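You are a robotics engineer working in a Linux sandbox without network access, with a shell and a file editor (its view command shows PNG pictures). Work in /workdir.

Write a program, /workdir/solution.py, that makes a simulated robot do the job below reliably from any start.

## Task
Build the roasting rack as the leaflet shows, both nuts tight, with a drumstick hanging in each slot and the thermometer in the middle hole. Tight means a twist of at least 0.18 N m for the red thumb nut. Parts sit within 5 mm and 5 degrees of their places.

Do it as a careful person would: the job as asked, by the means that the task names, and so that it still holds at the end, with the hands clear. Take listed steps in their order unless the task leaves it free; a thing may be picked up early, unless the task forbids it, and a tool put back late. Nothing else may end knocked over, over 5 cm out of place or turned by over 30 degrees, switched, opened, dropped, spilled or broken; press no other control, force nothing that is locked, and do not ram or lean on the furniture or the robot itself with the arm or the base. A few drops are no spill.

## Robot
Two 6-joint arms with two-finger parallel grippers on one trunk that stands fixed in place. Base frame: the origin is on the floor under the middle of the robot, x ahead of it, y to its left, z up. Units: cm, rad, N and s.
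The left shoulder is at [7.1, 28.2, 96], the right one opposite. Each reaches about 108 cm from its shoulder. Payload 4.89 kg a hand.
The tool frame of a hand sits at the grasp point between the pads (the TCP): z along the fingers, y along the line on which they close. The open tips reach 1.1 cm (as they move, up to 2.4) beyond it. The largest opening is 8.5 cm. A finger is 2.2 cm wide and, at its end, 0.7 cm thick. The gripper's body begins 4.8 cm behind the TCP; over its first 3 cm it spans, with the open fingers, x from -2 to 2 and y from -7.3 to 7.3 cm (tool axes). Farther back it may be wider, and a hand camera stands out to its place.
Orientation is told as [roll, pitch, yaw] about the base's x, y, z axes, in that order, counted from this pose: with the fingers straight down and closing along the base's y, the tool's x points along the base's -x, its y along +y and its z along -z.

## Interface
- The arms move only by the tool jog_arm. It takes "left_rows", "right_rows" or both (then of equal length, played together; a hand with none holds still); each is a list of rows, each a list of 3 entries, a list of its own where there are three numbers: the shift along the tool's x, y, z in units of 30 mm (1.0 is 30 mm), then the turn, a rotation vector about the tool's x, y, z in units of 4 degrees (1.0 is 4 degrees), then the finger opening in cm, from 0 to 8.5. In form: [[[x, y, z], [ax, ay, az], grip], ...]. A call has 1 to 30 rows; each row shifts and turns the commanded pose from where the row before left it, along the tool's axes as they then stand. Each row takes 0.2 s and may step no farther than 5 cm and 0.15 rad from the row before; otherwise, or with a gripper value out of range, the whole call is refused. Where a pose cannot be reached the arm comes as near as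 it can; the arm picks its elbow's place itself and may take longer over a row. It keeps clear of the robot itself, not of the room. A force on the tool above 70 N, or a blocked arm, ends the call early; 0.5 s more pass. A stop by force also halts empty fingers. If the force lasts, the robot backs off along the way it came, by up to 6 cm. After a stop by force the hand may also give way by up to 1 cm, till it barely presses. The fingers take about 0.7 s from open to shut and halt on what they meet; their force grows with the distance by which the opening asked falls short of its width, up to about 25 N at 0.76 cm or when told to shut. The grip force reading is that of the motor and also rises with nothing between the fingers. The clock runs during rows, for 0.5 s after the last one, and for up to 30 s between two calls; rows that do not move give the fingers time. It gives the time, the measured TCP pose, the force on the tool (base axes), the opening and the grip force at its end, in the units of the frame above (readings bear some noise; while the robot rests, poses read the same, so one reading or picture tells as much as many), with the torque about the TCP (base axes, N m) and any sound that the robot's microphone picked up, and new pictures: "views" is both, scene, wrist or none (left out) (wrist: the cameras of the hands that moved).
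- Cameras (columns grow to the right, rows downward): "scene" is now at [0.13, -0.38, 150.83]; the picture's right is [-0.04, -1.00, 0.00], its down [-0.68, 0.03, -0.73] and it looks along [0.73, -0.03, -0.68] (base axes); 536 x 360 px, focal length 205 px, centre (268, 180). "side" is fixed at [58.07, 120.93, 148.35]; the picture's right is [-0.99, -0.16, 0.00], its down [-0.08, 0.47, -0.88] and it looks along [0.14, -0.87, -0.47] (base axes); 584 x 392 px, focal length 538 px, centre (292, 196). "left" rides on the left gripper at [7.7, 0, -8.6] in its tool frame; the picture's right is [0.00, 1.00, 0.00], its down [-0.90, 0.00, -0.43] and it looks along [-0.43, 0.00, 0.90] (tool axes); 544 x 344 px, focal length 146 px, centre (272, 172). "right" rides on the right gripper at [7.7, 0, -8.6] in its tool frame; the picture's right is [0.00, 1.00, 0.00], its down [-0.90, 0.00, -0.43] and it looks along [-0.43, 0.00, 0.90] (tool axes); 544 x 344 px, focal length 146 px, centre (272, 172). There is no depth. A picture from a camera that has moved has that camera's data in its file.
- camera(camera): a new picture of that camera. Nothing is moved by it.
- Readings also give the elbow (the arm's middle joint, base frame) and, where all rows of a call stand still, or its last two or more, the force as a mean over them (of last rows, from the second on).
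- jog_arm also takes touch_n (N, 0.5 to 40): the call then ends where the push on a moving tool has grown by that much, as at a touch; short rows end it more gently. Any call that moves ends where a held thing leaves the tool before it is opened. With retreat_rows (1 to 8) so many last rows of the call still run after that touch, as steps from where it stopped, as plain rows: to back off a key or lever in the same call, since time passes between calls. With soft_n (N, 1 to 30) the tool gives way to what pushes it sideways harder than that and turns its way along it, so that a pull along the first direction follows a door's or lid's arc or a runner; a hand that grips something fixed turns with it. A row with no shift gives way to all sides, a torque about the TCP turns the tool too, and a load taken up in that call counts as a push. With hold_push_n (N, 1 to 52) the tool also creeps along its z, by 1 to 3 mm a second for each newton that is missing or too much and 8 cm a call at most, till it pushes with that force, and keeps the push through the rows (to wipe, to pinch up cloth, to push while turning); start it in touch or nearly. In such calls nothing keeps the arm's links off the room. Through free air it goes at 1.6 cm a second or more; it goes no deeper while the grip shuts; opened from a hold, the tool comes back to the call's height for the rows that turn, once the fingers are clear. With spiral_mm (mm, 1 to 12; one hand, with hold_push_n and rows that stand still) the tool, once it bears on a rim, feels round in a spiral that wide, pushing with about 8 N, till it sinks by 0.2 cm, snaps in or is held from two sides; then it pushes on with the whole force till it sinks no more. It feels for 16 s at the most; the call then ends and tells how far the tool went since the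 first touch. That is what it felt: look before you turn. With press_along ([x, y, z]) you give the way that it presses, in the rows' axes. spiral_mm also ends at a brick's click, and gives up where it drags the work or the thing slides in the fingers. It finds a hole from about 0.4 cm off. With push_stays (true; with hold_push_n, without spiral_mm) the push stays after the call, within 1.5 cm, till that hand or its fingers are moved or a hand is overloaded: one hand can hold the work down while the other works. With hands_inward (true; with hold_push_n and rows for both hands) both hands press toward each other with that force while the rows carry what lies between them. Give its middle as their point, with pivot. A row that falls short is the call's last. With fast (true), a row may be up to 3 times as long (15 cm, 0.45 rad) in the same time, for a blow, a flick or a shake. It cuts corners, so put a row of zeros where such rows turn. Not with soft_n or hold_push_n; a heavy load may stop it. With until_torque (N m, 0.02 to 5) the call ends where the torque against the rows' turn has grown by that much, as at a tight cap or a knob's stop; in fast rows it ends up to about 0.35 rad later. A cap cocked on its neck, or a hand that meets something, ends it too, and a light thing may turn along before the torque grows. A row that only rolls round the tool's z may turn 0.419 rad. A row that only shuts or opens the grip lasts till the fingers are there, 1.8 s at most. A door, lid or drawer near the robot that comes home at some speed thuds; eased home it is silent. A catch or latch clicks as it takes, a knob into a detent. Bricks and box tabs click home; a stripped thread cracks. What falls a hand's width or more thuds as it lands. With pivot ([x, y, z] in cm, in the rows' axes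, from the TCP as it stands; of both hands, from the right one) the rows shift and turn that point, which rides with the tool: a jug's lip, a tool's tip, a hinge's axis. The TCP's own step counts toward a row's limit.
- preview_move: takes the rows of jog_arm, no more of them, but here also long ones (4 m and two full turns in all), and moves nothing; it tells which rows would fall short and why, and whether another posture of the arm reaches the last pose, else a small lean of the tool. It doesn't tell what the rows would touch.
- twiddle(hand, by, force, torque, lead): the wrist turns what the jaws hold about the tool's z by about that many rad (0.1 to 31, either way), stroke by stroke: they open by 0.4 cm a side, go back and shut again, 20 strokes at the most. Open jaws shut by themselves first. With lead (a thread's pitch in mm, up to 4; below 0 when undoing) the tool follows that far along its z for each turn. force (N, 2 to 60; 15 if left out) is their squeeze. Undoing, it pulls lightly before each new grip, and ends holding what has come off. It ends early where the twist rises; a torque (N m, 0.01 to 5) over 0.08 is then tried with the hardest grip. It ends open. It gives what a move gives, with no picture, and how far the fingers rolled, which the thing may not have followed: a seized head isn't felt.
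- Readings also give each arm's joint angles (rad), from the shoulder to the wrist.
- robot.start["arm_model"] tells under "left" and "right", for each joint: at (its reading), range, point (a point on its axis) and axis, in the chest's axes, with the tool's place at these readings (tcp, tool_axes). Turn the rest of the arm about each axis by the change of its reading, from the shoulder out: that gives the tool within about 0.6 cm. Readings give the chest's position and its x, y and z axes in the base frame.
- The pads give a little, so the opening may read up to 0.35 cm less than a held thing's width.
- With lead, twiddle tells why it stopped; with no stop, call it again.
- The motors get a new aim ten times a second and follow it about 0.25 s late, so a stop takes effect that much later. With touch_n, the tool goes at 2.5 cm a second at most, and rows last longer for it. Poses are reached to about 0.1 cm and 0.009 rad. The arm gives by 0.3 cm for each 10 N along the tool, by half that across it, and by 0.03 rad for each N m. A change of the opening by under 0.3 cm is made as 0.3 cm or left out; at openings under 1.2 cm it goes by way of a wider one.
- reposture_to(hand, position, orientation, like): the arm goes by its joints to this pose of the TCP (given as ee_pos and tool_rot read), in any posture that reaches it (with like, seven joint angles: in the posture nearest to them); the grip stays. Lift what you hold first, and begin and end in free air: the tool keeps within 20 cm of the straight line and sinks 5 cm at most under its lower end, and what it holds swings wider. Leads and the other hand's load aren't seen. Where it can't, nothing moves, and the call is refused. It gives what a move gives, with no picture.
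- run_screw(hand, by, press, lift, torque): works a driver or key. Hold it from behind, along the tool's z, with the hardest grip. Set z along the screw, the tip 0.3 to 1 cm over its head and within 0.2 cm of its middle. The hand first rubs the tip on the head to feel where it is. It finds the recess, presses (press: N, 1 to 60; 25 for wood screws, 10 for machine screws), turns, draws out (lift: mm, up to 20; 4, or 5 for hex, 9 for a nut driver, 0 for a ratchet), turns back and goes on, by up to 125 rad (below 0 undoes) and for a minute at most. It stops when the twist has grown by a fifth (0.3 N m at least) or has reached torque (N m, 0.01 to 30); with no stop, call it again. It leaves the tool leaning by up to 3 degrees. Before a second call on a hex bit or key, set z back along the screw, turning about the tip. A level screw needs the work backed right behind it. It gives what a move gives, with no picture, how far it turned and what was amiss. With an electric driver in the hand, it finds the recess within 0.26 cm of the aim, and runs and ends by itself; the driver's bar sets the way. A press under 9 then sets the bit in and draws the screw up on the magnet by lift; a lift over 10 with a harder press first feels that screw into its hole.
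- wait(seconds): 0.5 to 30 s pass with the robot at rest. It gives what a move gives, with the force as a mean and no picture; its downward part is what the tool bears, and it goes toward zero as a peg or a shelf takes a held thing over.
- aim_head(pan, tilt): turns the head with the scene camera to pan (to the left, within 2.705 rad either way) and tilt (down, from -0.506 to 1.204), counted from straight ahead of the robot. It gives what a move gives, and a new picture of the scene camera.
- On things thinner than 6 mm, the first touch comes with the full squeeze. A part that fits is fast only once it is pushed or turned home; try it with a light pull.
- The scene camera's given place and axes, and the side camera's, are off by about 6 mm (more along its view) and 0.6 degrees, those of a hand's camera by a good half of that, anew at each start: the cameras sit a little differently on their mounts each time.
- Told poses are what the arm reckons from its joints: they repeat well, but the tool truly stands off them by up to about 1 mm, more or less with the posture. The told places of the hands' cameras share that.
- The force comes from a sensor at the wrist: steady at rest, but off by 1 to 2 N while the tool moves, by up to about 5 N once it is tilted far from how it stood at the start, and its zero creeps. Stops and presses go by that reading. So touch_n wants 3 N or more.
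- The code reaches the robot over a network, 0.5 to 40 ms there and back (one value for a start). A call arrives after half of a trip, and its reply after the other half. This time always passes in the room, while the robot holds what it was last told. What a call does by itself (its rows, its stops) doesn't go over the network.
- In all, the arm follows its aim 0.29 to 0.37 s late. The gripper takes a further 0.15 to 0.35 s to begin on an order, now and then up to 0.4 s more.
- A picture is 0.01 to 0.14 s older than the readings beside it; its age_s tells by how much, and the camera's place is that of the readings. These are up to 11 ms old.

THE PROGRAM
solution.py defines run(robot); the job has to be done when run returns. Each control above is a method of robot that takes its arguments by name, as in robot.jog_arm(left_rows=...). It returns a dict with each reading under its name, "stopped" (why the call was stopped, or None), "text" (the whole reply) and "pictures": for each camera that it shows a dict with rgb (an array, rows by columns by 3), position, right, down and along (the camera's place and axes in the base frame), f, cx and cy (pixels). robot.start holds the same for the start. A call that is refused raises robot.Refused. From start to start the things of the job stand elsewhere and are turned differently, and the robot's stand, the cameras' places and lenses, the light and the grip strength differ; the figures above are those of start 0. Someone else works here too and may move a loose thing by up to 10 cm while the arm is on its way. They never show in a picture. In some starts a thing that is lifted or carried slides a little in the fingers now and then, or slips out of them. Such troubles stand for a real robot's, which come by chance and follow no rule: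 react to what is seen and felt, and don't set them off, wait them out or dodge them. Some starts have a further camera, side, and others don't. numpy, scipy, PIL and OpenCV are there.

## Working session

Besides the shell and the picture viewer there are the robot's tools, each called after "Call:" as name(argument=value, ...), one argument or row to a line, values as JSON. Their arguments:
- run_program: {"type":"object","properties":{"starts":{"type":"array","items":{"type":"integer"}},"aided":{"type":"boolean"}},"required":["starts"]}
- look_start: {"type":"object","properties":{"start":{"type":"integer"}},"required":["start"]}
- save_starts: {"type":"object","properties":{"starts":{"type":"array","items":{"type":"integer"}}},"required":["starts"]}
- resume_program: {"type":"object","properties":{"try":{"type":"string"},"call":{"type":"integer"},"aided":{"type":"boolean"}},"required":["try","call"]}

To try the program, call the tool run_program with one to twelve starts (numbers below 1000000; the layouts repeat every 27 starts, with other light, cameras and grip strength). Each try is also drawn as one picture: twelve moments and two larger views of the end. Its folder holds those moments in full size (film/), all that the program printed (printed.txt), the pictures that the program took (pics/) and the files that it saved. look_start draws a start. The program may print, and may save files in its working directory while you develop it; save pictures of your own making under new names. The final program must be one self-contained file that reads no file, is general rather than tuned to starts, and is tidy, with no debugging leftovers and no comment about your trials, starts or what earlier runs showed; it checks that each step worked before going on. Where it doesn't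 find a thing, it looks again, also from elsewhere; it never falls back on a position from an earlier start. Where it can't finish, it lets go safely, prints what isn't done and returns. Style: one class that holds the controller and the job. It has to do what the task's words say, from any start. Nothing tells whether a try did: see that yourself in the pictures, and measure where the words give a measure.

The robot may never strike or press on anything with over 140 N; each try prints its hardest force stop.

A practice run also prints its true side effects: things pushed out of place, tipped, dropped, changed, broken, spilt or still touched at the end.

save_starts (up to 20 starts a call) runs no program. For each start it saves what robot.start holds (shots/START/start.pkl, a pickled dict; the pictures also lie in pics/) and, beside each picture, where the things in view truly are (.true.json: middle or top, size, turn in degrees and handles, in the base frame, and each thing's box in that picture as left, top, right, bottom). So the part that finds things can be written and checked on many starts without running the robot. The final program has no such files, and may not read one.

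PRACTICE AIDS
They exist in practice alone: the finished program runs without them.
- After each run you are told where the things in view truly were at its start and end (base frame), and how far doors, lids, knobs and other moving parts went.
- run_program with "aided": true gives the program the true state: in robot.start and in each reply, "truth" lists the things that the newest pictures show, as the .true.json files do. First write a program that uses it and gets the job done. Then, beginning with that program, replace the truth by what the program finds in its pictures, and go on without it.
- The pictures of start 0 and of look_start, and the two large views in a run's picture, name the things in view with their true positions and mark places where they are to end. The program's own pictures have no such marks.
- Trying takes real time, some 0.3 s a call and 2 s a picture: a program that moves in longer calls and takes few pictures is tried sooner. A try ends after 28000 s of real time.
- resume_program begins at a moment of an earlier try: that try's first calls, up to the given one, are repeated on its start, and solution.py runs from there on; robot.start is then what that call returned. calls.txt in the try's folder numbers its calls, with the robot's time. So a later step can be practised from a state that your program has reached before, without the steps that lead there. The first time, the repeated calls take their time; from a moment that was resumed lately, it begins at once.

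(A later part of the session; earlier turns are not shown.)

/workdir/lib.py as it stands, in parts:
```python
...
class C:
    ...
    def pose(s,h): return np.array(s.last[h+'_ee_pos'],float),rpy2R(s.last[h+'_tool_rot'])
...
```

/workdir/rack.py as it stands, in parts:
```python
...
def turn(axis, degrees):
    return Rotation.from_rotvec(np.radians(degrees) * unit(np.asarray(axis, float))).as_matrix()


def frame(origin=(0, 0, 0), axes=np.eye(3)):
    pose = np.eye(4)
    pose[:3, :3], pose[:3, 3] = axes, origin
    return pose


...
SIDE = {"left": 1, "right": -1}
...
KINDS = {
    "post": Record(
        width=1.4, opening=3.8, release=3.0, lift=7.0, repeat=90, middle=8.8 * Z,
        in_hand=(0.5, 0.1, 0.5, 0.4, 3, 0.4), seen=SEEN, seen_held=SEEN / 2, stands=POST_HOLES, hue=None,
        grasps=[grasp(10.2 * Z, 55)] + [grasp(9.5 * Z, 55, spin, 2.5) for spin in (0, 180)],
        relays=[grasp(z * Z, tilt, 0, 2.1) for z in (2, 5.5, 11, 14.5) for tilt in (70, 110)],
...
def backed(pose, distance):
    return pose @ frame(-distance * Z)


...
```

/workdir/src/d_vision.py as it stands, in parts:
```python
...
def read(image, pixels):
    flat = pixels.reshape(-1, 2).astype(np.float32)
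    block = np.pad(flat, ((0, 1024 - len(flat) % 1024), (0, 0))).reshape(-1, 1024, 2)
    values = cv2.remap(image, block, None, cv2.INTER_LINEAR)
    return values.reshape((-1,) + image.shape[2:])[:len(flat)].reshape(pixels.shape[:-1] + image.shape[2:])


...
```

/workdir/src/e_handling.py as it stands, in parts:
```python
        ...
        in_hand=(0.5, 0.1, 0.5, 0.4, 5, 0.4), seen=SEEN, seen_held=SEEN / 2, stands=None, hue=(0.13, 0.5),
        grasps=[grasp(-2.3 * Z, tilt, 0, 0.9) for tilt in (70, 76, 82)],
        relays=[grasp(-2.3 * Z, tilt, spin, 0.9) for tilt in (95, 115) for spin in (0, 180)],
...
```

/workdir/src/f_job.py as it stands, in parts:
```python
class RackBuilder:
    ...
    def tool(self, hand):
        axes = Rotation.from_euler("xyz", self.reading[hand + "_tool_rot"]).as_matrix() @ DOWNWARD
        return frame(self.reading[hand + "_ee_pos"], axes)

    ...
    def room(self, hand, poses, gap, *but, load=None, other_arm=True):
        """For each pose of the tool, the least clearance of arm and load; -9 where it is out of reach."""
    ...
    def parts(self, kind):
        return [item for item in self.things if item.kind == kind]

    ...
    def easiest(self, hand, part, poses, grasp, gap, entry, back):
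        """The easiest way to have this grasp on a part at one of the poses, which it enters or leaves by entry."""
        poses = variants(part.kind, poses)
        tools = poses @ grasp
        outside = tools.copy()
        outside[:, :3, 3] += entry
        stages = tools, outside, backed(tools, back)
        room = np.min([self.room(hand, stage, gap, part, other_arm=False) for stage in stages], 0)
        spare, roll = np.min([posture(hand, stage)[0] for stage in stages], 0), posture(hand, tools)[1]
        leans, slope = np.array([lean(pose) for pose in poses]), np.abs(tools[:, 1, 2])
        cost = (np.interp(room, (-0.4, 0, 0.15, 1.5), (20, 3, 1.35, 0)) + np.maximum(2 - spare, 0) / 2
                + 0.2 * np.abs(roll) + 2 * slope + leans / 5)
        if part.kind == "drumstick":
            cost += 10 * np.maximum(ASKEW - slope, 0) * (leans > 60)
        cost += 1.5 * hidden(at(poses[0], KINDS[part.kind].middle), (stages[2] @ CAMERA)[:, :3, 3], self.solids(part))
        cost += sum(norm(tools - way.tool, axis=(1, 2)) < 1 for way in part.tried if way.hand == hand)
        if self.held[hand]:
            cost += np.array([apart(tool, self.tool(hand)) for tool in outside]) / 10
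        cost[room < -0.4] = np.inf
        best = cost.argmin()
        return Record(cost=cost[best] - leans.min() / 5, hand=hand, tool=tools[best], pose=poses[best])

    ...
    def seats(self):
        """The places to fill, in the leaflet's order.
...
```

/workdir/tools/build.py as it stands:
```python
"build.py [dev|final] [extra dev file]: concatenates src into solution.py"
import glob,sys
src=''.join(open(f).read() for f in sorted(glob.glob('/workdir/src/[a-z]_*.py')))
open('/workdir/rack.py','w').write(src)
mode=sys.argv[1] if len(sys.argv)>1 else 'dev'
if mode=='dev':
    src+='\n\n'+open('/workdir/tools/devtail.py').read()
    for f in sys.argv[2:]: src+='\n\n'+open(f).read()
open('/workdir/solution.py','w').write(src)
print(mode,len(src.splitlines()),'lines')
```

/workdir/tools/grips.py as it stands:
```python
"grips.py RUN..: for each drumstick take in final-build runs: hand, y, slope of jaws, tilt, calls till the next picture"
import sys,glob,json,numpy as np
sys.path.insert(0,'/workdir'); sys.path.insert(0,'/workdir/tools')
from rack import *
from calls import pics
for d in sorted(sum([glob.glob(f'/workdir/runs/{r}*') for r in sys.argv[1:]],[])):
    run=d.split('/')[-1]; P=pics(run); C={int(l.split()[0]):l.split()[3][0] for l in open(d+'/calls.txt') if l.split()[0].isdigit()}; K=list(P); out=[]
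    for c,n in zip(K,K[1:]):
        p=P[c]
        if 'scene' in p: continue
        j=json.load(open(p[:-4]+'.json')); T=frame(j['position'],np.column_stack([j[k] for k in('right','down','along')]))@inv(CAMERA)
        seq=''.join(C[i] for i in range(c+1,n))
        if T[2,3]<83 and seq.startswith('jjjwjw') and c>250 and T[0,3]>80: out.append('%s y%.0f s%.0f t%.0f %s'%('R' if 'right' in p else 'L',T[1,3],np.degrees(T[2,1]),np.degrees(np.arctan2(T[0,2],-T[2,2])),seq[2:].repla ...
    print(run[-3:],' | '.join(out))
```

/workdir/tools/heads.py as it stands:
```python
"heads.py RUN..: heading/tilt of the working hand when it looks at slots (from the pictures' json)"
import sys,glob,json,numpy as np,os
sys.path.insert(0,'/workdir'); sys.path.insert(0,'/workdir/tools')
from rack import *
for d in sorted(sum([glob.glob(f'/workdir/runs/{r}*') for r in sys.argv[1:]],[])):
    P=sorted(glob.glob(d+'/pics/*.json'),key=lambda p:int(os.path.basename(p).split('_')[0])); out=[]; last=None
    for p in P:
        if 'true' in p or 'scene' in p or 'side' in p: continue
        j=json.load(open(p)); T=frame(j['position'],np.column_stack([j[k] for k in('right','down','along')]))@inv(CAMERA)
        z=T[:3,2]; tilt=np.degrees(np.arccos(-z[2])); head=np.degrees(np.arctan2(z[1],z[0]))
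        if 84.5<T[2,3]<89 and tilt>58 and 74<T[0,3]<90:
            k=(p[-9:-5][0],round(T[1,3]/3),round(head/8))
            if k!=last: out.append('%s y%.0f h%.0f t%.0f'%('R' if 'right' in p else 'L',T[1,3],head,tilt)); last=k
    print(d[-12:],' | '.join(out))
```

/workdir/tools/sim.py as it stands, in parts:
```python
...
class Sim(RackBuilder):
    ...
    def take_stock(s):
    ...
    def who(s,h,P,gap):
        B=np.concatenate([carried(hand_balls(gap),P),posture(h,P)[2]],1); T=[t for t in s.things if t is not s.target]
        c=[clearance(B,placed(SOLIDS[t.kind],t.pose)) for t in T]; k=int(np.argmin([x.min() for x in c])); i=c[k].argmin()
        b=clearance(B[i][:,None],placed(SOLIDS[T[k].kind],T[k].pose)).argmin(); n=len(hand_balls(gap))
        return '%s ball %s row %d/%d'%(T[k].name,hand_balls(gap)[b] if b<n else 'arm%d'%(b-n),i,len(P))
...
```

```bash
cd /workdir; cat > /tmp/t.py <<'EOF'
__name__='x'
exec(open('/workdir/tools/sim.py').read())
def state(n,slot):
    s=Sim(n); s.take_stock()
    for seat in s.seats():
        if seat.name.endswith('slot %d'%slot): return s,seat
        p=min([p for p in s.parts(seat.kind) if not p.seated],key=lambda p:p.pose[1,3]); p.pose=seat.final(); p.seated=True
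how=KINDS['drumstick']
for n in (17,5):
  for slot,h in ((3,'right'),(4,'left')):
    s,seat=state(n,slot); H=np.arange(-24,25,6); print(n,h,'   ',' '.join('%5d'%x for x in H))
    for part in [p for p in s.parts('drumstick') if not p.seated and p.pose[1,3]*SIDE[h]>10]:
      for g in how.grasps[::2]:
        T=np.array([part.pose@frame(axes=turn(Z,a))@g for a in range(0,360,6)]); T=T[T[:,2,2]<-.85]; T=T[np.argsort(T[:,2,1])]; T=T[np.abs(T[:,2,1])<.42]; O=T.copy(); O[:,2,3]+=4
        r=np.min([s.room(h,S,5.5,part,other_arm=False) for S in (T,O,backed(T,6.5))],0)
        w=s.easiest(h,part,[part.pose],g,how.opening,how.lift*Z,6.5); s.target=part
        k=6 if True else 2
        print('y%4.0f t%.0f'%(part.pose[1,3],np.degrees(np.arccos(-g[2,2]))),' '.join('%5.2f'%x if x>-9 else '     ' for x in r),'cost %.2f at %.0f'%(w.cost,np.degrees(w.tool[2,1])),'|',s.who(h,T[2:3],5.5)[:44],'|',s.who(h,T[6:7],5.5)[:44])
EOF
python /tmp/t.py
```

```text
17 right       -24   -18   -12    -6     0     6    12    18    24
y -21 t70                                           -0.87 -1.46 cost inf at 0 | tray ball [0.   3.1  1.6  0.36] row 0/1 | drumstick 4 ball [ 0.   -5.25 -3.04  0.9 ] r
y -21 t82 -4.10 -2.56 -1.18 -0.48 -0.34  0.17 -0.20 -0.87 -1.56 cost 2.51 at 6 | rail ball [  0.    0.  -15.    4.3] row 0/1 | drumstick 4 ball [ 0.   -5.25 -3.04  0.9 ] r
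y -27 t70                                0.39 -0.24 -0.87 -1.46 cost 3.10 at 6 | drumstick 3 ball [ 0.    5.25 -3.04  0.9 ] r | drumstick 5 ball [ 0.   -5.25 -3.04  0.9 ] r
y -27 t82 -1.56 -0.87 -0.20  0.43  0.47  0.43 -0.20 -0.87 -1.56 cost 2.24 at 6 | drumstick 3 ball [ 0.    5.25 -3.04  0.9 ] r | drumstick 5 ball [ 0.   -5.25 -3.04  0.9 ] r
y -34 t70             -0.24  0.05 -0.28 -0.55 -0.46 -0.44 -0.53 cost 4.37 at -6 | drumstick 4 ball [ 0.    5.25 -3.04  0.9 ] r | tray ball [ 0.   -3.1   1.6   0.36] row 0/1
y -34 t82 -1.56 -0.87 -0.20  0.17 -0.16 -0.48 -0.47 -0.38 -0.52 cost 2.51 at -6 | drumstick 4 ball [ 0.    5.25 -3.04  0.9 ] r | tray ball [ 0.75 -3.1   1.6   0.36] row 0/1
17 left       -24   -18   -12    -6     0     6    12    18    24
y  46 t70             -0.46 -0.55 -0.28  0.05 -0.24 -0.87 -1.46 cost 4.01 at 6 | tray ball [0.   3.1  1.6  0.36] row 0/1 | drumstick 1 ball [ 0.   -5.25 -3.04  0.9 ] r
y  46 t82 -0.52 -0.38 -0.47 -0.48 -0.16  0.17 -0.20 -0.87 -1.56 cost 2.54 at 6 | tray ball [0.75 3.1  1.6  0.36] row 0/1 | drumstick 1 ball [ 0.   -5.25 -3.04  0.9 ] r
y  39 t70 -1.46 -0.87 -0.24  0.39  0.47  0.39 -0.24 -0.87 -1.46 cost 2.78 at -6 | drumstick 0 ball [ 0.    5.25 -3.04  0.9 ] r | drumstick 2 ball [ 0.   -5.25 -3.04  0.9 ] r
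y  39 t82 -1.56 -0.87 -0.20  0.43  0.47  0.43 -0.20 -0.87 -1.56 cost 2.25 at 6 | drumstick 0 ball [ 0.    5.25 -3.04  0.9 ] r | drumstick 2 ball [ 0.   -5.25 -3.04  0.9 ] r
y  33 t70 -1.46 -0.87 -0.24  0.05 -0.28 -0.55                   cost 4.17 at -6 | drumstick 1 ball [ 0.    5.25 -3.04  0.9 ] r | tray ball [ 0.   -3.1   1.6   0.36] row 0/1
y  33 t82 -1.56 -0.87 -0.20  0.17 -0.34 -0.48 -1.18 -2.56 -4.10 cost 2.52 at -6 | drumstick 1 ball [ 0.    5.25 -3.04  0.9 ] r | rail ball [  0.    0.  -15.    4.3] row 0/1
5 right       -24   -18   -12    -6     0     6    12    18    24
y -31 t70                                                       cost inf at 0 | tray ball [0.   3.1  1.6  0.36] row 0/1 | drumstick 4 ball [ 0.   -5.25 -3.04  0.9 ] r
y -31 t82 -4.10 -2.56 -1.18 -0.48 -0.34  0.17 -0.20 -0.87 -1.56 cost 2.52 at 6 | rail ball [  0.    0.  -15.    4.3] row 0/1 | drumstick 4 ball [ 0.   -5.25 -3.04  0.9 ] r
y -37 t70                                                       cost inf at 0 | drumstick 3 ball [ 0.    5.25 -3.04  0.9 ] r | drumstick 5 ball [ 0.   -5.25 -3.04  0.9 ] r
y -37 t82 -1.56 -0.87 -0.20  0.43  0.47  0.43 -0.20 -0.87 -1.56 cost 2.25 at -6 | drumstick 3 ball [ 0.    5.25 -3.04  0.9 ] r | drumstick 5 ball [ 0.   -5.25 -3.04  0.9 ] r
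y -44 t70                                                       cost inf at 0 | drumstick 4 ball [ 0.    5.25 -3.04  0.9 ] r | tray ball [ 0.   -3.1   1.6   0.36] row 0/1
y -44 t82 -1.56 -0.87 -0.20  0.17 -0.16 -0.48 -0.47 -0.38 -0.52 cost 2.53 at -6 | drumstick 4 ball [ 0.    5.25 -3.04  0.9 ] r | tray ball [ 0.75 -3.1   1.6   0.36] row 0/1
5 left       -24   -18   -12    -6     0     6    12    18    24
y  36 t70                                                       cost inf at 0 | tray ball [0.   3.1  1.6  0.36] row 0/1 | drumstick 1 ball [ 0.   -5.25 -3.04  0.9 ] r
y  36 t82 -0.52 -0.38 -0.47 -0.48 -0.16  0.17 -0.20 -0.87 -1.56 cost 2.51 at 6 | tray ball [0.75 3.1  1.6  0.36] row 0/1 | drumstick 1 ball [ 0.   -5.25 -3.04  0.9 ] r
y  29 t70                                                       cost inf at 0 | drumstick 0 ball [ 0.    5.25 -3.04  0.9 ] r | drumstick 2 ball [ 0.   -5.25 -3.04  0.9 ] r
y  29 t82 -1.56 -0.87 -0.20  0.43  0.47  0.43 -0.20 -0.87       cost 2.25 at -6 | drumstick 0 ball [ 0.    5.25 -3.04  0.9 ] r | drumstick 2 ball [ 0.   -5.25 -3.04  0.9 ] r
y  23 t70                                                       cost inf at 0 | drumstick 1 ball [ 0.    5.25 -3.04  0.9 ] r | tray ball [ 0.   -3.1   1.6   0.36] row 0/1
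y  23 t82 -1.56 -0.87 -0.20  0.17 -0.34 -0.48                   cost 2.62 at -6 | drumstick 1 ball [ 0.    5.25 -3.04  0.9 ] r | rail ball [  0.    0.  -15.    4.3] row 0/1
```

```bash
cd /workdir; sed -i 's/grasps=\[grasp(-2.3 \* Z, tilt, 0, 0.9) for tilt in (70, 76, 82)\]/grasps=[grasp(-2.3 * Z, tilt, 0, 1.3) for tilt in (70, 76, 82)]/' src/e_handling.py; python /tmp/t.py | cut -c1-90; python tools/slotroom.py 17 | grep -v "l6\|l9"
```

```text
17 right       -24   -18   -12    -6     0     6    12    18    24
y -21 t70                                           -0.52 -1.13 cost inf at 0 | tray ball 
y -21 t82 -4.26 -2.60 -1.33 -0.55 -0.35  0.41  0.16 -0.52 -1.21 cost 1.75 at 12 | rail bal
y -27 t70                                0.41  0.12 -0.52 -1.13 cost 2.83 at 12 | drumstic
y -27 t82 -1.21 -0.52  0.16  0.41  0.54  0.41  0.16 -0.52 -1.21 cost 1.76 at 12 | drumstic
y -34 t70                    0.41  0.10 -0.22 -0.48 -0.42 -0.45 cost 3.14 at -6 | drumstic
y -34 t82 -1.21 -0.52  0.16  0.41  0.24 -0.09 -0.40 -0.45 -0.32 cost 1.75 at -12 | drumsti
17 left       -24   -18   -12    -6     0     6    12    18    24
y  46 t70             -0.48 -0.22  0.10  0.41  0.12 -0.52 -1.13 cost 2.55 at 12 | tray bal
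y  46 t82 -0.32 -0.45 -0.40 -0.09  0.24  0.41  0.16 -0.52 -1.21 cost 1.77 at 12 | tray bal
y  39 t70 -1.13 -0.52  0.12  0.41  0.53  0.41  0.12 -0.52       cost 2.75 at -12 | drumsti
y  39 t82 -1.21 -0.52  0.16  0.41  0.54  0.41  0.16 -0.52 -1.21 cost 1.76 at 12 | drumstic
y  33 t70 -1.13 -0.52  0.12  0.41  0.10 -0.22                   cost 2.70 at -12 | drumsti
y  33 t82 -1.21 -0.52  0.16  0.41 -0.35 -0.55 -1.33 -2.60 -4.26 cost 1.78 at -12 | drumsti
5 right       -24   -18   -12    -6     0     6    12    18    24
y -31 t70                                                       cost inf at 0 | tray ball 
y -31 t82       -2.60 -1.33 -0.55 -0.35  0.41  0.16 -0.52 -1.21 cost 1.77 at 12 | rail bal
y -37 t70                                                       cost inf at 0 | drumstick 
y -37 t82 -1.21 -0.52  0.16  0.41  0.54  0.41  0.16 -0.52 -1.21 cost 1.75 at -12 | drumsti
y -44 t70                                                       cost inf at 0 | drumstick 
y -44 t82 -1.21 -0.52  0.16  0.41  0.24 -0.09 -0.40 -0.45 -0.32 cost 1.77 at -12 | drumsti
5 left       -24   -18   -12    -6     0     6    12    18    24
y  36 t70                                                       cost inf at 0 | tray ball 
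y  36 t82 -0.32 -0.45 -0.40 -0.09  0.24  0.41  0.16 -0.52 -1.21 cost 1.75 at 12 | tray bal
y  29 t70                                                       cost inf at 0 | drumstick 
y  29 t82 -1.21 -0.52  0.16  0.41  0.54  0.41  0.16 -0.52       cost 1.77 at -12 | drumsti
y  23 t70                                                       cost inf at 0 | drumstick 
y  23 t82 -1.21 -0.52  0.16  0.41 -0.35 -0.55                   cost 1.75 at -12 | drumsti
slot 6 left
        -78  -72  -66  -60  -54  -48  -42  -36  -30  -24  -18  -12   -6    0    6   12   18   24   30   36   42   48   54   60   66   72   78
t70 l0           -1.2 -1.4 -1.4 -0.9 -0.5 -0.1 -0.2  0.0  0.1  0.2  0.1 -0.1 -0.2 -0.3 -0.5 -1.1 -1.5 -1.8 -2.1 -2.4 -2.2                -2.5
t70 l3           -1.3 -1.4 -1.1 -0.6 -0.2 -0.1  0.0  0.2  0.2  0.4  0.2  0.0 -0.1 -0.2 -0.3 -0.8 -1.3 -1.7 -1.9 -2.2 -2.3 -2.0      -2.4 -2.5
t76 l0                     -1.2 -0.8 -0.5 -0.1 -0.2  0.0  0.1  0.2  0.1 -0.1 -0.2 -0.3 -0.6 -1.1 -1.6 -2.0 -2.1 -2.4                         
t76 l3                -1.4 -1.0 -0.5 -0.1 -0.1  0.0  0.2  0.2  0.4  0.2  0.0 -0.1 -0.2 -0.3 -0.8 -1.3 -1.8 -2.1 -2.2                         
slot 6 right
        -78  -72  -66  -60  -54  -48  -42  -36  -30  -24  -18  -12   -6    0    6   12   18   24   30   36   42   48   54   60   66   72   78
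t70 l0                                                         0.2  0.1 -0.1 -0.2 -0.3 -0.5 -1.1 -1.5 -1.8 -2.1 -2.4 -2.2 -2.3 -2.5 -2.1 -2.5
t70 l3                                                    0.2  0.4  0.2  0.0 -0.1 -0.2 -0.3 -0.8 -1.3 -1.7 -1.9 -2.2 -2.3 -2.0 -2.4 -2.4 -2.5
t76 l0                                                             -0.3 -0.4 -0.5 -0.6 -0.6 -1.1 -1.6 -2.0 -2.1 -2.4 -2.2 -2.3 -2.6 -2.2 -2.8
t76 l3                                                         0.4  0.2  0.0 -0.1 -0.2 -0.3 -0.8 -1.3 -1.8 -2.1 -2.2 -2.3 -2.1 -2.5 -2.5 -2.5
slot 5 left
        -78  -72  -66  -60  -54  -48  -42  -36  -30  -24  -18  -12   -6    0    6   12   18   24   30   36   42   48   54   60   66   72   78
t70 l0      -1.6 -0.9 -1.2 -0.8  0.3  0.9  0.8  0.6  0.4  0.4  0.3  0.1 -0.1 -0.2 -0.3 -0.5 -1.1 -1.5 -1.8 -2.1 -2.4                -2.1 -2.5
t70 l3      -1.6 -0.9 -1.2 -0.5  0.5  1.1  0.9  0.7  0.5  0.4  0.4  0.2  0.0 -0.1 -0.2 -0.3 -0.8 -1.3 -1.7 -1.9 -2.2 -2.3           -2.4 -2.5
t76 l0                -2.1 -1.5 -0.7  0.2  0.8  0.6  0.5  0.4  0.3  0.1 -0.1 -0.2 -0.3 -0.6 -1.1 -1.6 -2.0 -2.1                              
t76 l3                -1.4 -0.5  0.3  1.1  0.9  0.7  0.6  0.5  0.4  0.2  0.0 -0.1 -0.2 -0.3 -0.8 -1.3 -1.8 -2.1                              
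slot 1 right
        -78  -72  -66  -60  -54  -48  -42  -36  -30  -24  -18  -12   -6    0    6   12   18   24   30   36   42   48   54   60   66   72   78
t70 l0      -2.1                -2.4 -2.1 -1.8 -1.5 -1.1 -0.5 -0.3 -0.2 -0.1  0.1  0.2  0.1  0.0 -0.2 -0.1 -0.5 -0.9 -1.4 -1.4 -1.7 -1.3     
t70 l3           -2.4      -2.3 -2.2 -1.9 -1.7 -1.3 -0.8 -0.3 -0.2 -0.1  0.0  0.2  0.4  0.2  0.2  0.0 -0.1 -0.2 -0.6 -1.1 -1.4 -1.3 -1.1 -1.0
t76 l0                                    -2.0 -1.6 -1.1 -0.6 -0.3 -0.2 -0.1  0.1  0.2  0.1  0.0 -0.2 -0.8 -0.9 -0.9 -2.2 -3.6 -4.8          
t76 l3                               -2.1 -1.8 -1.3 -0.8 -0.3 -0.2 -0.1  0.0  0.2  0.4  0.2  0.2  0.0 -0.3 -0.4 -0.5 -1.7 -3.0 -3.8          
slot 2 right
        -78  -72  -66  -60  -54  -48  -42  -36  -30  -24  -18  -12   -6    0    6   12   18   24   30   36   42   48   54   60   66   72   78
t70 l0                               -2.1 -1.8 -1.5 -1.1 -0.5 -0.3 -0.2 -0.1  0.1  0.3  0.4  0.4 -0.7 -1.5 -2.3 -3.0 -3.6 -3.4 -3.0 -2.5 -1.9
t70 l3                -2.0 -2.3 -2.2 -1.9 -1.7 -1.3 -0.8 -0.3 -0.2 -0.1  0.0  0.2  0.4  0.4  0.5  0.0 -0.7 -1.4 -2.2 -2.7 -2.6 -2.1 -1.7 -2.0
t76 l0                                    -2.0 -1.6 -1.1 -0.6 -0.3 -0.2 -0.1  0.1  0.1  0.0 -0.1 -1.4 -2.3 -3.2 -4.3 -5.2 -4.7 -5.4 -6.2     
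t76 l3                                    -1.8 -1.3 -0.8 -0.3 -0.2 -0.1  0.0  0.2  0.4  0.5  0.4 -0.9 -1.8 -2.7 -3.8 -4.7 -4.4 -5.1 -5.5     
```

```bash
cd /workdir; sed -i 's/cost += 10 \* np.maximum(ASKEW - slope, 0)/cost += 20 * np.maximum(ASKEW - slope, 0)/' src/f_job.py; (python tools/sim.py 17 1 7 4 > /tmp/a.txt 2>&1 & python tools/sim.py 26 8 0 14 > /tmp/b.txt 2>&1; wait); cat /tmp/a.txt /tmp/b.txt
```

```text
17 [84.23  6.  ] 434s cpu 46 low 0.12 the drumstick in slot 3 take/take/feel right drumstick 5 ball [ 0.   -5.25 -3.04  0.9 ] row 3/4 relays 0 slopes ['12', '-12', '12', '12', '-12', '-12']  
1 [89.23  1.  ] 435s cpu 40 low 0.16 the drumstick in slot 4 take/take/feel left drumstick 1 ball [ 0.   -5.25 -3.04  0.9 ] row 4/5 relays 0 slopes ['-12', '12', '12', '12', '-12', '-12']  
7 [84.23 -4.  ] 427s cpu 44 low 0.12 the drumstick in slot 3 take/take/feel right drumstick 4 ball [ 0.    5.25 -3.04  0.9 ] row 3/4 relays 0 slopes ['-12', '12', '12', '12', '-12', '-12']  
4 [84.23 11.  ] 431s cpu 49 low 0.04 the drumstick in slot 1 place/hang/feel right board ball arm4 row 2/3 relays 0 slopes ['-12', '12', '12', '12', '-12', '-12']  
26 [89.23 11.  ] 429s cpu 40 low 0.08 the drumstick in slot 2 place/hang/feel right board ball arm4 row 2/3 relays 0 slopes ['12', '-12', '12', '12', '-12', '-12']  
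8 [89.23 -4.  ] 433s cpu 40 low 0.16 the drumstick in slot 4 place/hang/feel left board ball arm4 row 2/3 relays 0 slopes ['-12', '12', '12', '12', '-12', '-12']  
0 [84.23  1.  ] 432s cpu 43 low 0.11 the drumstick in slot 4 place/hang/feel left board ball arm4 row 2/3 relays 0 slopes ['-12', '12', '12', '12', '-12', '-12']  
14 [89.23  6.  ] 427s cpu 42 low 0.16 the drumstick in slot 3 take/take/feel right drumstick 4 ball [ 0.    5.25 -3.04  0.9 ] row 4/5 relays 0 slopes ['-12', '12', '12', '12', '-12', '-12']  
```

```bash
cd /workdir; python tools/build.py dev; rm -rf backup/src_042; cp -r src backup/src_042
```

```text
dev 1770 lines
```

Call:
run_program(
  starts=[206,202,203,181,188,190,191,194],
  aided=true,
)

```text
start 206: the program ran to its end; ended at 1310 s after 625 calls; force stops 0; side effects: none; picture: runs/042_start206/film.png
truly, at the start (base frame, cm): rack post middle [70.5, 44.5, 84.6], turned -90.0 degrees; rack post middle [70.5, 37.5, 84.6], turned -90.0 degrees; slotted rail middle [97.0, 6.0, 77.0], turned -90.0 degrees; spiced drumstick middle [87.0, 46.0, 77.9], turned -90.0 degrees; spiced drumstick middle [87.0, 39.4, 77.9], turned -90.0 degrees; spiced drumstick middle [87.0, 32.8, 77.9], turned -90.0 degrees; spiced drumstick middle [87.0, -20.8, 77.9], turned -90.0 degrees; spiced drumstick middle [87.0, -27.4, 77.9], turned -90.0 degrees; spiced drumstick middle [87.0, -34.0, 77.9], turned -90.0 degrees; oven thermometer middle [70.5, -32.5, 80.1], turned -90.0 degrees; red thumb nut middle [74.2, -22.6, 76.2], turned -120.0 degrees; red thumb nut middle [68.5, -5.7, 76.2], turned -2.0 degrees
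truly, at the end (base frame, cm): rack post middle [84.2, 24.5, 84.6], turned -91.0 degrees; rack post middle [84.2, -12.6, 84.6], turned -91.0 degrees; slotted rail middle [84.0, 5.9, 92.5], turned -90.0 degrees; spiced drumstick middle [82.9, 8.7, 87.8], turned -98.0 degrees; spiced drumstick middle [82.9, 14.4, 87.8], turned -77.0 degrees; spiced drumstick middle [82.8, 20.1, 87.8], turned -74.0 degrees; spiced drumstick middle [83.0, -8.2, 87.8], turned -75.0 degrees; spiced drumstick middle [83.0, -2.5, 87.8], turned -76.0 degrees; spiced drumstick middle [83.0, 3.1, 87.8], turned -63.0 degrees; oven thermometer middle [85.7, 5.9, 90.0], turned -89.0 degrees; red thumb nut middle [84.1, -12.6, 93.5], turned -133.0 degrees; red thumb nut middle [84.1, 24.5, 93.5], turned -16.0 degrees
The rack is built.
real 1927 s, robot 1310 s, views 134

start 202: the program ran to its end; ended at 834 s after 471 calls; force stops 0; side effects: none; picture: runs/042_start202/film.png
truly, at the start (base frame, cm): rack post middle [70.5, 39.5, 84.6], turned -90.0 degrees; rack post middle [70.5, 32.5, 84.6], turned -90.0 degrees; slotted rail middle [97.0, 1.0, 77.0], turned -90.0 degrees; spiced drumstick middle [87.0, 41.0, 77.9], turned -90.0 degrees; spiced drumstick middle [87.0, 34.4, 77.9], turned -90.0 degrees; spiced drumstick middle [87.0, 27.8, 77.9], turned -90.0 degrees; spiced drumstick middle [87.0, -25.8, 77.9], turned -90.0 degrees; spiced drumstick middle [87.0, -32.4, 77.9], turned -90.0 degrees; spiced drumstick middle [87.0, -39.0, 77.9], turned -90.0 degrees; oven thermometer middle [70.5, -37.5, 80.1], turned -90.0 degrees; red thumb nut middle [68.1, -3.4, 76.2], turned 159.0 degrees; red thumb nut middle [73.2, -16.7, 76.2], turned 161.0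 degrees; ribbed meat tray middle [87.0, 34.4, 76.3], turned -90.0 degrees; ribbed meat tray middle [87.0, -32.4, 76.3], turned -90.0 degrees
truly, at the end (base frame, cm): rack post middle [84.4, 19.6, 84.6], turned -90.0 degrees; rack post middle [84.3, -17.6, 84.6], turned -90.0 degrees; slotted rail middle [84.1, 0.9, 92.5], turned -90.0 degrees; spiced drumstick middle [87.0, 41.0, 77.9], turned -90.0 degrees; spiced drumstick middle [87.0, 34.4, 77.9], turned -90.0 degrees; spiced drumstick middle [87.0, 27.8, 77.9], turned -90.0 degrees; spiced drumstick middle [87.0, -25.8, 77.9], turned -90.0 degrees; spiced drumstick middle [87.0, -32.4, 77.9], turned -90.0 degrees; spiced drumstick middle [87.0, -39.0, 77.9], turned -90.0 degrees; oven thermometer middle [70.5, -37.5, 80.1], turned -90.0 degrees; red thumb nut middle [68.1, -2.9, 76.2], turned 160.0 degrees; red thumb nut middle [84.4, -18.5, 94.0], turned 40.0 degrees
Trouble with the right nut: the nut 1 does not sit in its place.
Trouble with the right nut: the right arm has no clear way.
Trouble with the right nut: the right arm has no clear way.
Trouble with the right nut: the right arm has no clear way.
Trouble with the right nut: the right arm has no clear way.
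Trouble with the right nut: the right arm has no clear way.
Trouble with the right nut: the right arm has no clear way.
Stopped, as the right nut failed again and again. Not done: the right nut, the left nut, the drumstick in slot 3, the drumstick in slot 2, the drumstick in slot 1, the drumstick in slot 4, the drumstick in slot 5, the drumstick in slot 6, the thermometer.
real 1029 s, robot 834 s, views 121

start 203: the program ran to its end; ended at 1297 s after 619 calls; force stops 0; side effects: none; picture: runs/042_start203/film.png
truly, at the start (base frame, cm): rack post middle [75.5, 44.5, 84.6], turned -90.0 degrees; rack post middle [75.5, 37.5, 84.6], turned -90.0 degrees; slotted rail middle [102.0, 6.0, 77.0], turned -90.0 degrees; spiced drumstick middle [92.0, 46.0, 77.9], turned -90.0 degrees; spiced drumstick middle [92.0, 39.4, 77.9], turned -90.0 degrees; spiced drumstick middle [92.0, 32.8, 77.9], turned -90.0 degrees; spiced drumstick middle [92.0, -20.8, 77.9], turned -90.0 degrees; spiced drumstick middle [92.0, -27.4, 77.9], turned -90.0 degrees; spiced drumstick middle [92.0, -34.0, 77.9], turned -90.0 degrees; oven thermometer middle [75.5, -32.5, 80.1], turned -90.0 degrees; red thumb nut middle [71.0, -25.5, 76.2], turned -29.0 degrees; red thumb nut middle [70.4, 7.6, 76.2], turned -149.0 degrees; ribbed meat tray middle [92.0, 39.4, 76.3], turned -90.0 degrees
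truly, at the end (base frame, cm): rack post middle [89.0, 24.5, 84.6], turned -92.0 degrees; rack post middle [88.7, -12.6, 84.6], turned -91.0 degrees; slotted rail middle [88.5, 5.8, 92.5], turned -91.0 degrees; spiced drumstick middle [87.6, 8.8, 87.8], turned -88.0 degrees; spiced drumstick middle [87.6, 14.3, 87.8], turned -69.0 degrees; spiced drumstick middle [87.7, 20.0, 87.8], turned -70.0 degrees; spiced drumstick middle [87.4, -8.3, 87.8], turned -82.0 degrees; spiced drumstick middle [87.4, -2.6, 87.8], turned -78.0 degrees; spiced drumstick middle [87.6, 2.9, 87.8], turned -64.0 degrees; oven thermometer middle [90.2, 5.7, 90.0], turned -90.0 degrees; red thumb nut middle [88.6, -12.6, 93.5], turned -52.0 degrees; red thumb nut middle [88.9, 24.5, 93.5], turned -162.0 degrees
The rack is built.
real 1938 s, robot 1297 s, views 132

start 181: the program ran to its end; ended at 1501 s after 733 calls; force stops 0; side effects: none; picture: runs/042_start181/film.png
truly, at the start (base frame, cm): rack post middle [75.5, 44.5, 84.6], turned -90.0 degrees; rack post middle [75.5, 37.5, 84.6], turned -90.0 degrees; slotted rail middle [102.0, 6.0, 77.0], turned -90.0 degrees; spiced drumstick middle [92.0, 46.0, 77.9], turned -90.0 degrees; spiced drumstick middle [92.0, 39.4, 77.9], turned -90.0 degrees; spiced drumstick middle [92.0, 32.8, 77.9], turned -90.0 degrees; spiced drumstick middle [92.0, -20.8, 77.9], turned -90.0 degrees; spiced drumstick middle [92.0, -27.4, 77.9], turned -90.0 degrees; spiced drumstick middle [92.0, -34.0, 77.9], turned -90.0 degrees; oven thermometer middle [75.5, -32.5, 80.1], turned -90.0 degrees; red thumb nut middle [79.4, -18.1, 76.2], turned -12.0 degrees; red thumb nut middle [70.8, -17.1, 76.2], turned 0.0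 degrees; ribbed meat tray middle [92.0, -27.4, 76.3], turned -90.0 degrees
truly, at the end (base frame, cm): rack post middle [89.8, 24.8, 84.6], turned -95.0 degrees; rack post middle [87.9, -12.4, 84.6], turned -93.0 degrees; slotted rail middle [88.6, 6.1, 92.5], turned -93.0 degrees; spiced drumstick middle [87.8, 9.1, 87.8], turned -90.0 degrees; spiced drumstick middle [88.1, 14.8, 87.8], turned -78.0 degrees; spiced drumstick middle [88.4, 20.3, 87.8], turned -71.0 degrees; spiced drumstick middle [86.6, -7.9, 87.8], turned -85.0 degrees; spiced drumstick middle [87.0, -2.3, 87.8], turned -85.0 degrees; spiced drumstick middle [87.5, 3.3, 87.8], turned -61.0 degrees; oven thermometer middle [90.3, 6.0, 89.9], turned -93.0 degrees; red thumb nut middle [89.7, 24.8, 93.5], turned -147.0 degrees; red thumb nut middle [87.9, -12.4, 93.5], turned -26.0 degrees
Trouble with the left nut: the nut 2 did not catch its thread.
The rack is built.
real 2332 s, robot 1501 s, views 150

start 188: the program ran to its end; ended at 1794 s after 886 calls; force stops 0; side effects: none; picture: runs/042_start188/film.png
truly, at the start (base frame, cm): rack post middle [75.5, 49.5, 84.6], turned -90.0 degrees; rack post middle [75.5, 42.5, 84.6], turned -90.0 degrees; slotted rail middle [102.0, 11.0, 77.0], turned -90.0 degrees; spiced drumstick middle [92.0, 51.0, 77.9], turned -90.0 degrees; spiced drumstick middle [92.0, 44.4, 77.9], turned -90.0 degrees; spiced drumstick middle [92.0, 37.8, 77.9], turned -90.0 degrees; spiced drumstick middle [92.0, -15.8, 77.9], turned -90.0 degrees; spiced drumstick middle [92.0, -22.4, 77.9], turned -90.0 degrees; spiced drumstick middle [92.0, -29.0, 77.9], turned -90.0 degrees; oven thermometer middle [75.5, -27.5, 80.1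], turned -90.0 degrees; red thumb nut middle [77.5, 13.6, 76.2], turned -112.0 degrees; red thumb nut middle [72.1, 12.7, 76.2], turned 110.0 degrees; ribbed meat tray middle [92.0, 44.4, 76.3], turned -90.0 degrees
truly, at the end (base frame, cm): rack post middle [88.8, -7.6, 84.6], turned -91.0 degrees; rack post middle [89.2, 29.5, 84.6], turned -93.0 degrees; slotted rail middle [88.6, 10.9, 92.5], turned -91.0 degrees; spiced drumstick middle [87.6, 13.7, 87.8], turned -88.0 degrees; spiced drumstick middle [87.7, 19.3, 87.8], turned -69.0 degrees; spiced drumstick middle [87.8, 25.0, 87.8], turned -70.0 degrees; spiced drumstick middle [87.6, -3.4, 87.8], turned -64.0 degrees; spiced drumstick middle [87.6, 7.9, 87.8], turned -87.0 degrees; spiced drumstick middle [87.5, 2.5, 87.8], turned -46.0 degrees; oven thermometer middle [90.2, 10.8, 89.9], turned -91.0 degrees; red thumb nut middle [89.1, 29.5, 93.5], turned -127.0 degrees; red thumb nut middle [88.8, -7.6, 93.5], turned 104.0 degrees
Trouble with the rail: the rail slipped out of the fingers.
Trouble with the drumstick in slot 1: the drumstick 4 did not go into its slot.
Trouble with the drumstick in slot 1: the drumstick 4 did not go into its slot.
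Trouble with the drumstick in slot 1: the drumstick 4 did not go into its slot.
The rack is built.
real 2591 s, robot 1794 s, views 196

start 190: the program ran to its end; ended at 1300 s after 630 calls; force stops 0; side effects: none; picture: runs/042_start190/film.png
truly, at the start (base frame, cm): rack post middle [75.5, 39.5, 84.6], turned -90.0 degrees; rack post middle [75.5, 32.5, 84.6], turned -90.0 degrees; slotted rail middle [102.0, 1.0, 77.0], turned -90.0 degrees; spiced drumstick middle [92.0, 41.0, 77.9], turned -90.0 degrees; spiced drumstick middle [92.0, 34.4, 77.9], turned -90.0 degrees; spiced drumstick middle [92.0, 27.8, 77.9], turned -90.0 degrees; spiced drumstick middle [92.0, -25.8, 77.9], turned -90.0 degrees; spiced drumstick middle [92.0, -32.4, 77.9], turned -90.0 degrees; spiced drumstick middle [92.0, -39.0, 77.9], turned -90.0 degrees; oven thermometer middle [75.5, -37.5, 80.1], turned -90.0 degrees; red thumb nut middle [69.9, -7.6, 76.2], turned -59.0 degrees; red thumb nut middle [72.1, -32.4, 76.2], turned 166.0 degrees; ribbed meat tray middle [92.0, 34.4, 76.3], turned -90.0 degrees
truly, at the end (base frame, cm): rack post middle [89.0, 19.7, 84.6], turned -91.0 degrees; rack post middle [89.2, -17.6, 84.6], turned -91.0 degrees; slotted rail middle [89.1, 1.1, 92.5], turned -90.0 degrees; spiced drumstick middle [88.1, 4.1, 87.8], turned -87.0 degrees; spiced drumstick middle [88.1, 9.6, 87.8], turned -68.0 degrees; spiced drumstick middle [88.0, 15.3, 87.8], turned -68.0 degrees; spiced drumstick middle [88.0, -13.1, 87.8], turned -75.0 degrees; spiced drumstick middle [88.1, -7.3, 87.8], turned -76.0 degrees; spiced drumstick middle [88.1, -1.8, 87.8], turned -68.0 degrees; oven thermometer middle [90.8, 1.2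, 89.9], turned -90.0 degrees; red thumb nut middle [89.0, 19.7, 93.5], turned -68.0 degrees; red thumb nut middle [89.2, -17.6, 93.5], turned 135.0 degrees
The rack is built.
real 1941 s, robot 1300 s, views 136

start 191: the program ran to its end; ended at 1334 s after 638 calls; force stops 0; side effects: none; picture: runs/042_start191/film.png
truly, at the start (base frame, cm): rack post middle [70.5, 39.5, 84.6], turned -90.0 degrees; rack post middle [70.5, 32.5, 84.6], turned -90.0 degrees; slotted rail middle [97.0, 1.0, 77.0], turned -90.0 degrees; spiced drumstick middle [87.0, 41.0, 77.9], turned -90.0 degrees; spiced drumstick middle [87.0, 34.4, 77.9], turned -90.0 degrees; spiced drumstick middle [87.0, 27.8, 77.9], turned -90.0 degrees; spiced drumstick middle [87.0, -25.8, 77.9], turned -90.0 degrees; spiced drumstick middle [87.0, -32.4, 77.9], turned -90.0 degrees; spiced drumstick middle [87.0, -39.0, 77.9], turned -90.0 degrees; oven thermometer middle [70.5, -37.5, 80.1], turned -90.0 degrees; red thumb nut middle [67.8, -31.0, 76.2], turned -41.0 degrees; red thumb nut middle [70.2, -5.4, 76.2], turned 131.0 degrees; ribbed meat tray middle [87.0, -32.4, 76.3], turned -90.0 degrees
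truly, at the end (base frame, cm): rack post middle [84.1, 19.7, 84.6], turned -92.0 degrees; rack post middle [84.2, -17.5, 84.6], turned -91.0 degrees; slotted rail middle [83.9, 1.1, 92.5], turned -89.0 degrees; spiced drumstick middle [83.0, 4.0, 87.8], turned -98.0 degrees; spiced drumstick middle [82.7, 9.7, 87.8], turned -74.0 degrees; spiced drumstick middle [82.8, 15.3, 87.8], turned -92.0 degrees; spiced drumstick middle [82.8, -13.1, 87.8], turned -74.0 degrees; spiced drumstick middle [83.1, -7.3, 87.8], turned -75.0 degrees; spiced drumstick middle [83.0, -1.7, 87.8], turned -64.0 degrees; oven thermometer middle [85.5, 1.2, 89.9], turned -89.0 degrees; red thumb nut middle [84.2, -17.5, 93.5], turned -58.0 degrees; red thumb nut middle [84.1, 19.7, 93.5], turned 72.0 degrees
The rack is built.
real 1997 s, robot 1334 s, views 139

start 194: the program ran to its end; ended at 1615 s after 813 calls; force stops 0; side effects: none; picture: runs/042_start194/film.png
truly, at the start (base frame, cm): rack post middle [75.5, 34.5, 84.6], turned -90.0 degrees; rack post middle [75.5, 27.5, 84.6], turned -90.0 degrees; slotted rail middle [102.0, -4.0, 77.0], turned -90.0 degrees; spiced drumstick middle [92.0, 36.0, 77.9], turned -90.0 degrees; spiced drumstick middle [92.0, 29.4, 77.9], turned -90.0 degrees; spiced drumstick middle [92.0, 22.8, 77.9], turned -90.0 degrees; spiced drumstick middle [92.0, -30.8, 77.9], turned -90.0 degrees; spiced drumstick middle [92.0, -37.4, 77.9], turned -90.0 degrees; spiced drumstick middle [92.0, -44.0, 77.9], turned -90.0 degrees; oven thermometer middle [75.5, -42.5, 80.1], turned -90.0 degrees; red thumb nut middle [104.3, -33.1, 76.2], turned -124.0 degrees; red thumb nut middle [71.4, -25.1, 76.2], turned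 -86.0 degrees
truly, at the end (base frame, cm): rack post middle [89.2, 14.7, 84.6], turned -91.0 degrees; rack post middle [89.1, -22.5, 84.6], turned -92.0 degrees; slotted rail middle [89.0, -3.9, 92.5], turned -90.0 degrees; spiced drumstick middle [87.9, -1.1, 87.8], turned -85.0 degrees; spiced drumstick middle [88.0, 4.6, 87.8], turned -72.0 degrees; spiced drumstick middle [88.0, 10.3, 87.8], turned -69.0 degrees; spiced drumstick middle [87.9, -18.1, 87.8], turned -64.0 degrees; spiced drumstick middle [87.9, -12.3, 87.8], turned -82.0 degrees; spiced drumstick middle [88.1, -6.7, 87.8], turned -66.0 degrees; oven thermometer middle [90.6, -3.8, 89.9], turned -91.0 degrees; red thumb nut middle [89.1, 14.7, 93.5], turned -148.0 degrees; red thumb nut middle [89.1, -22.5, 93.5], turned -98.0 degrees
Trouble with the drumstick in slot 1: the drumstick 4 did not go into its slot.
Trouble with the drumstick in slot 1: the drumstick 4 did not go into its slot.
The rack is built.
real 2413 s, robot 1615 s, views 180
```

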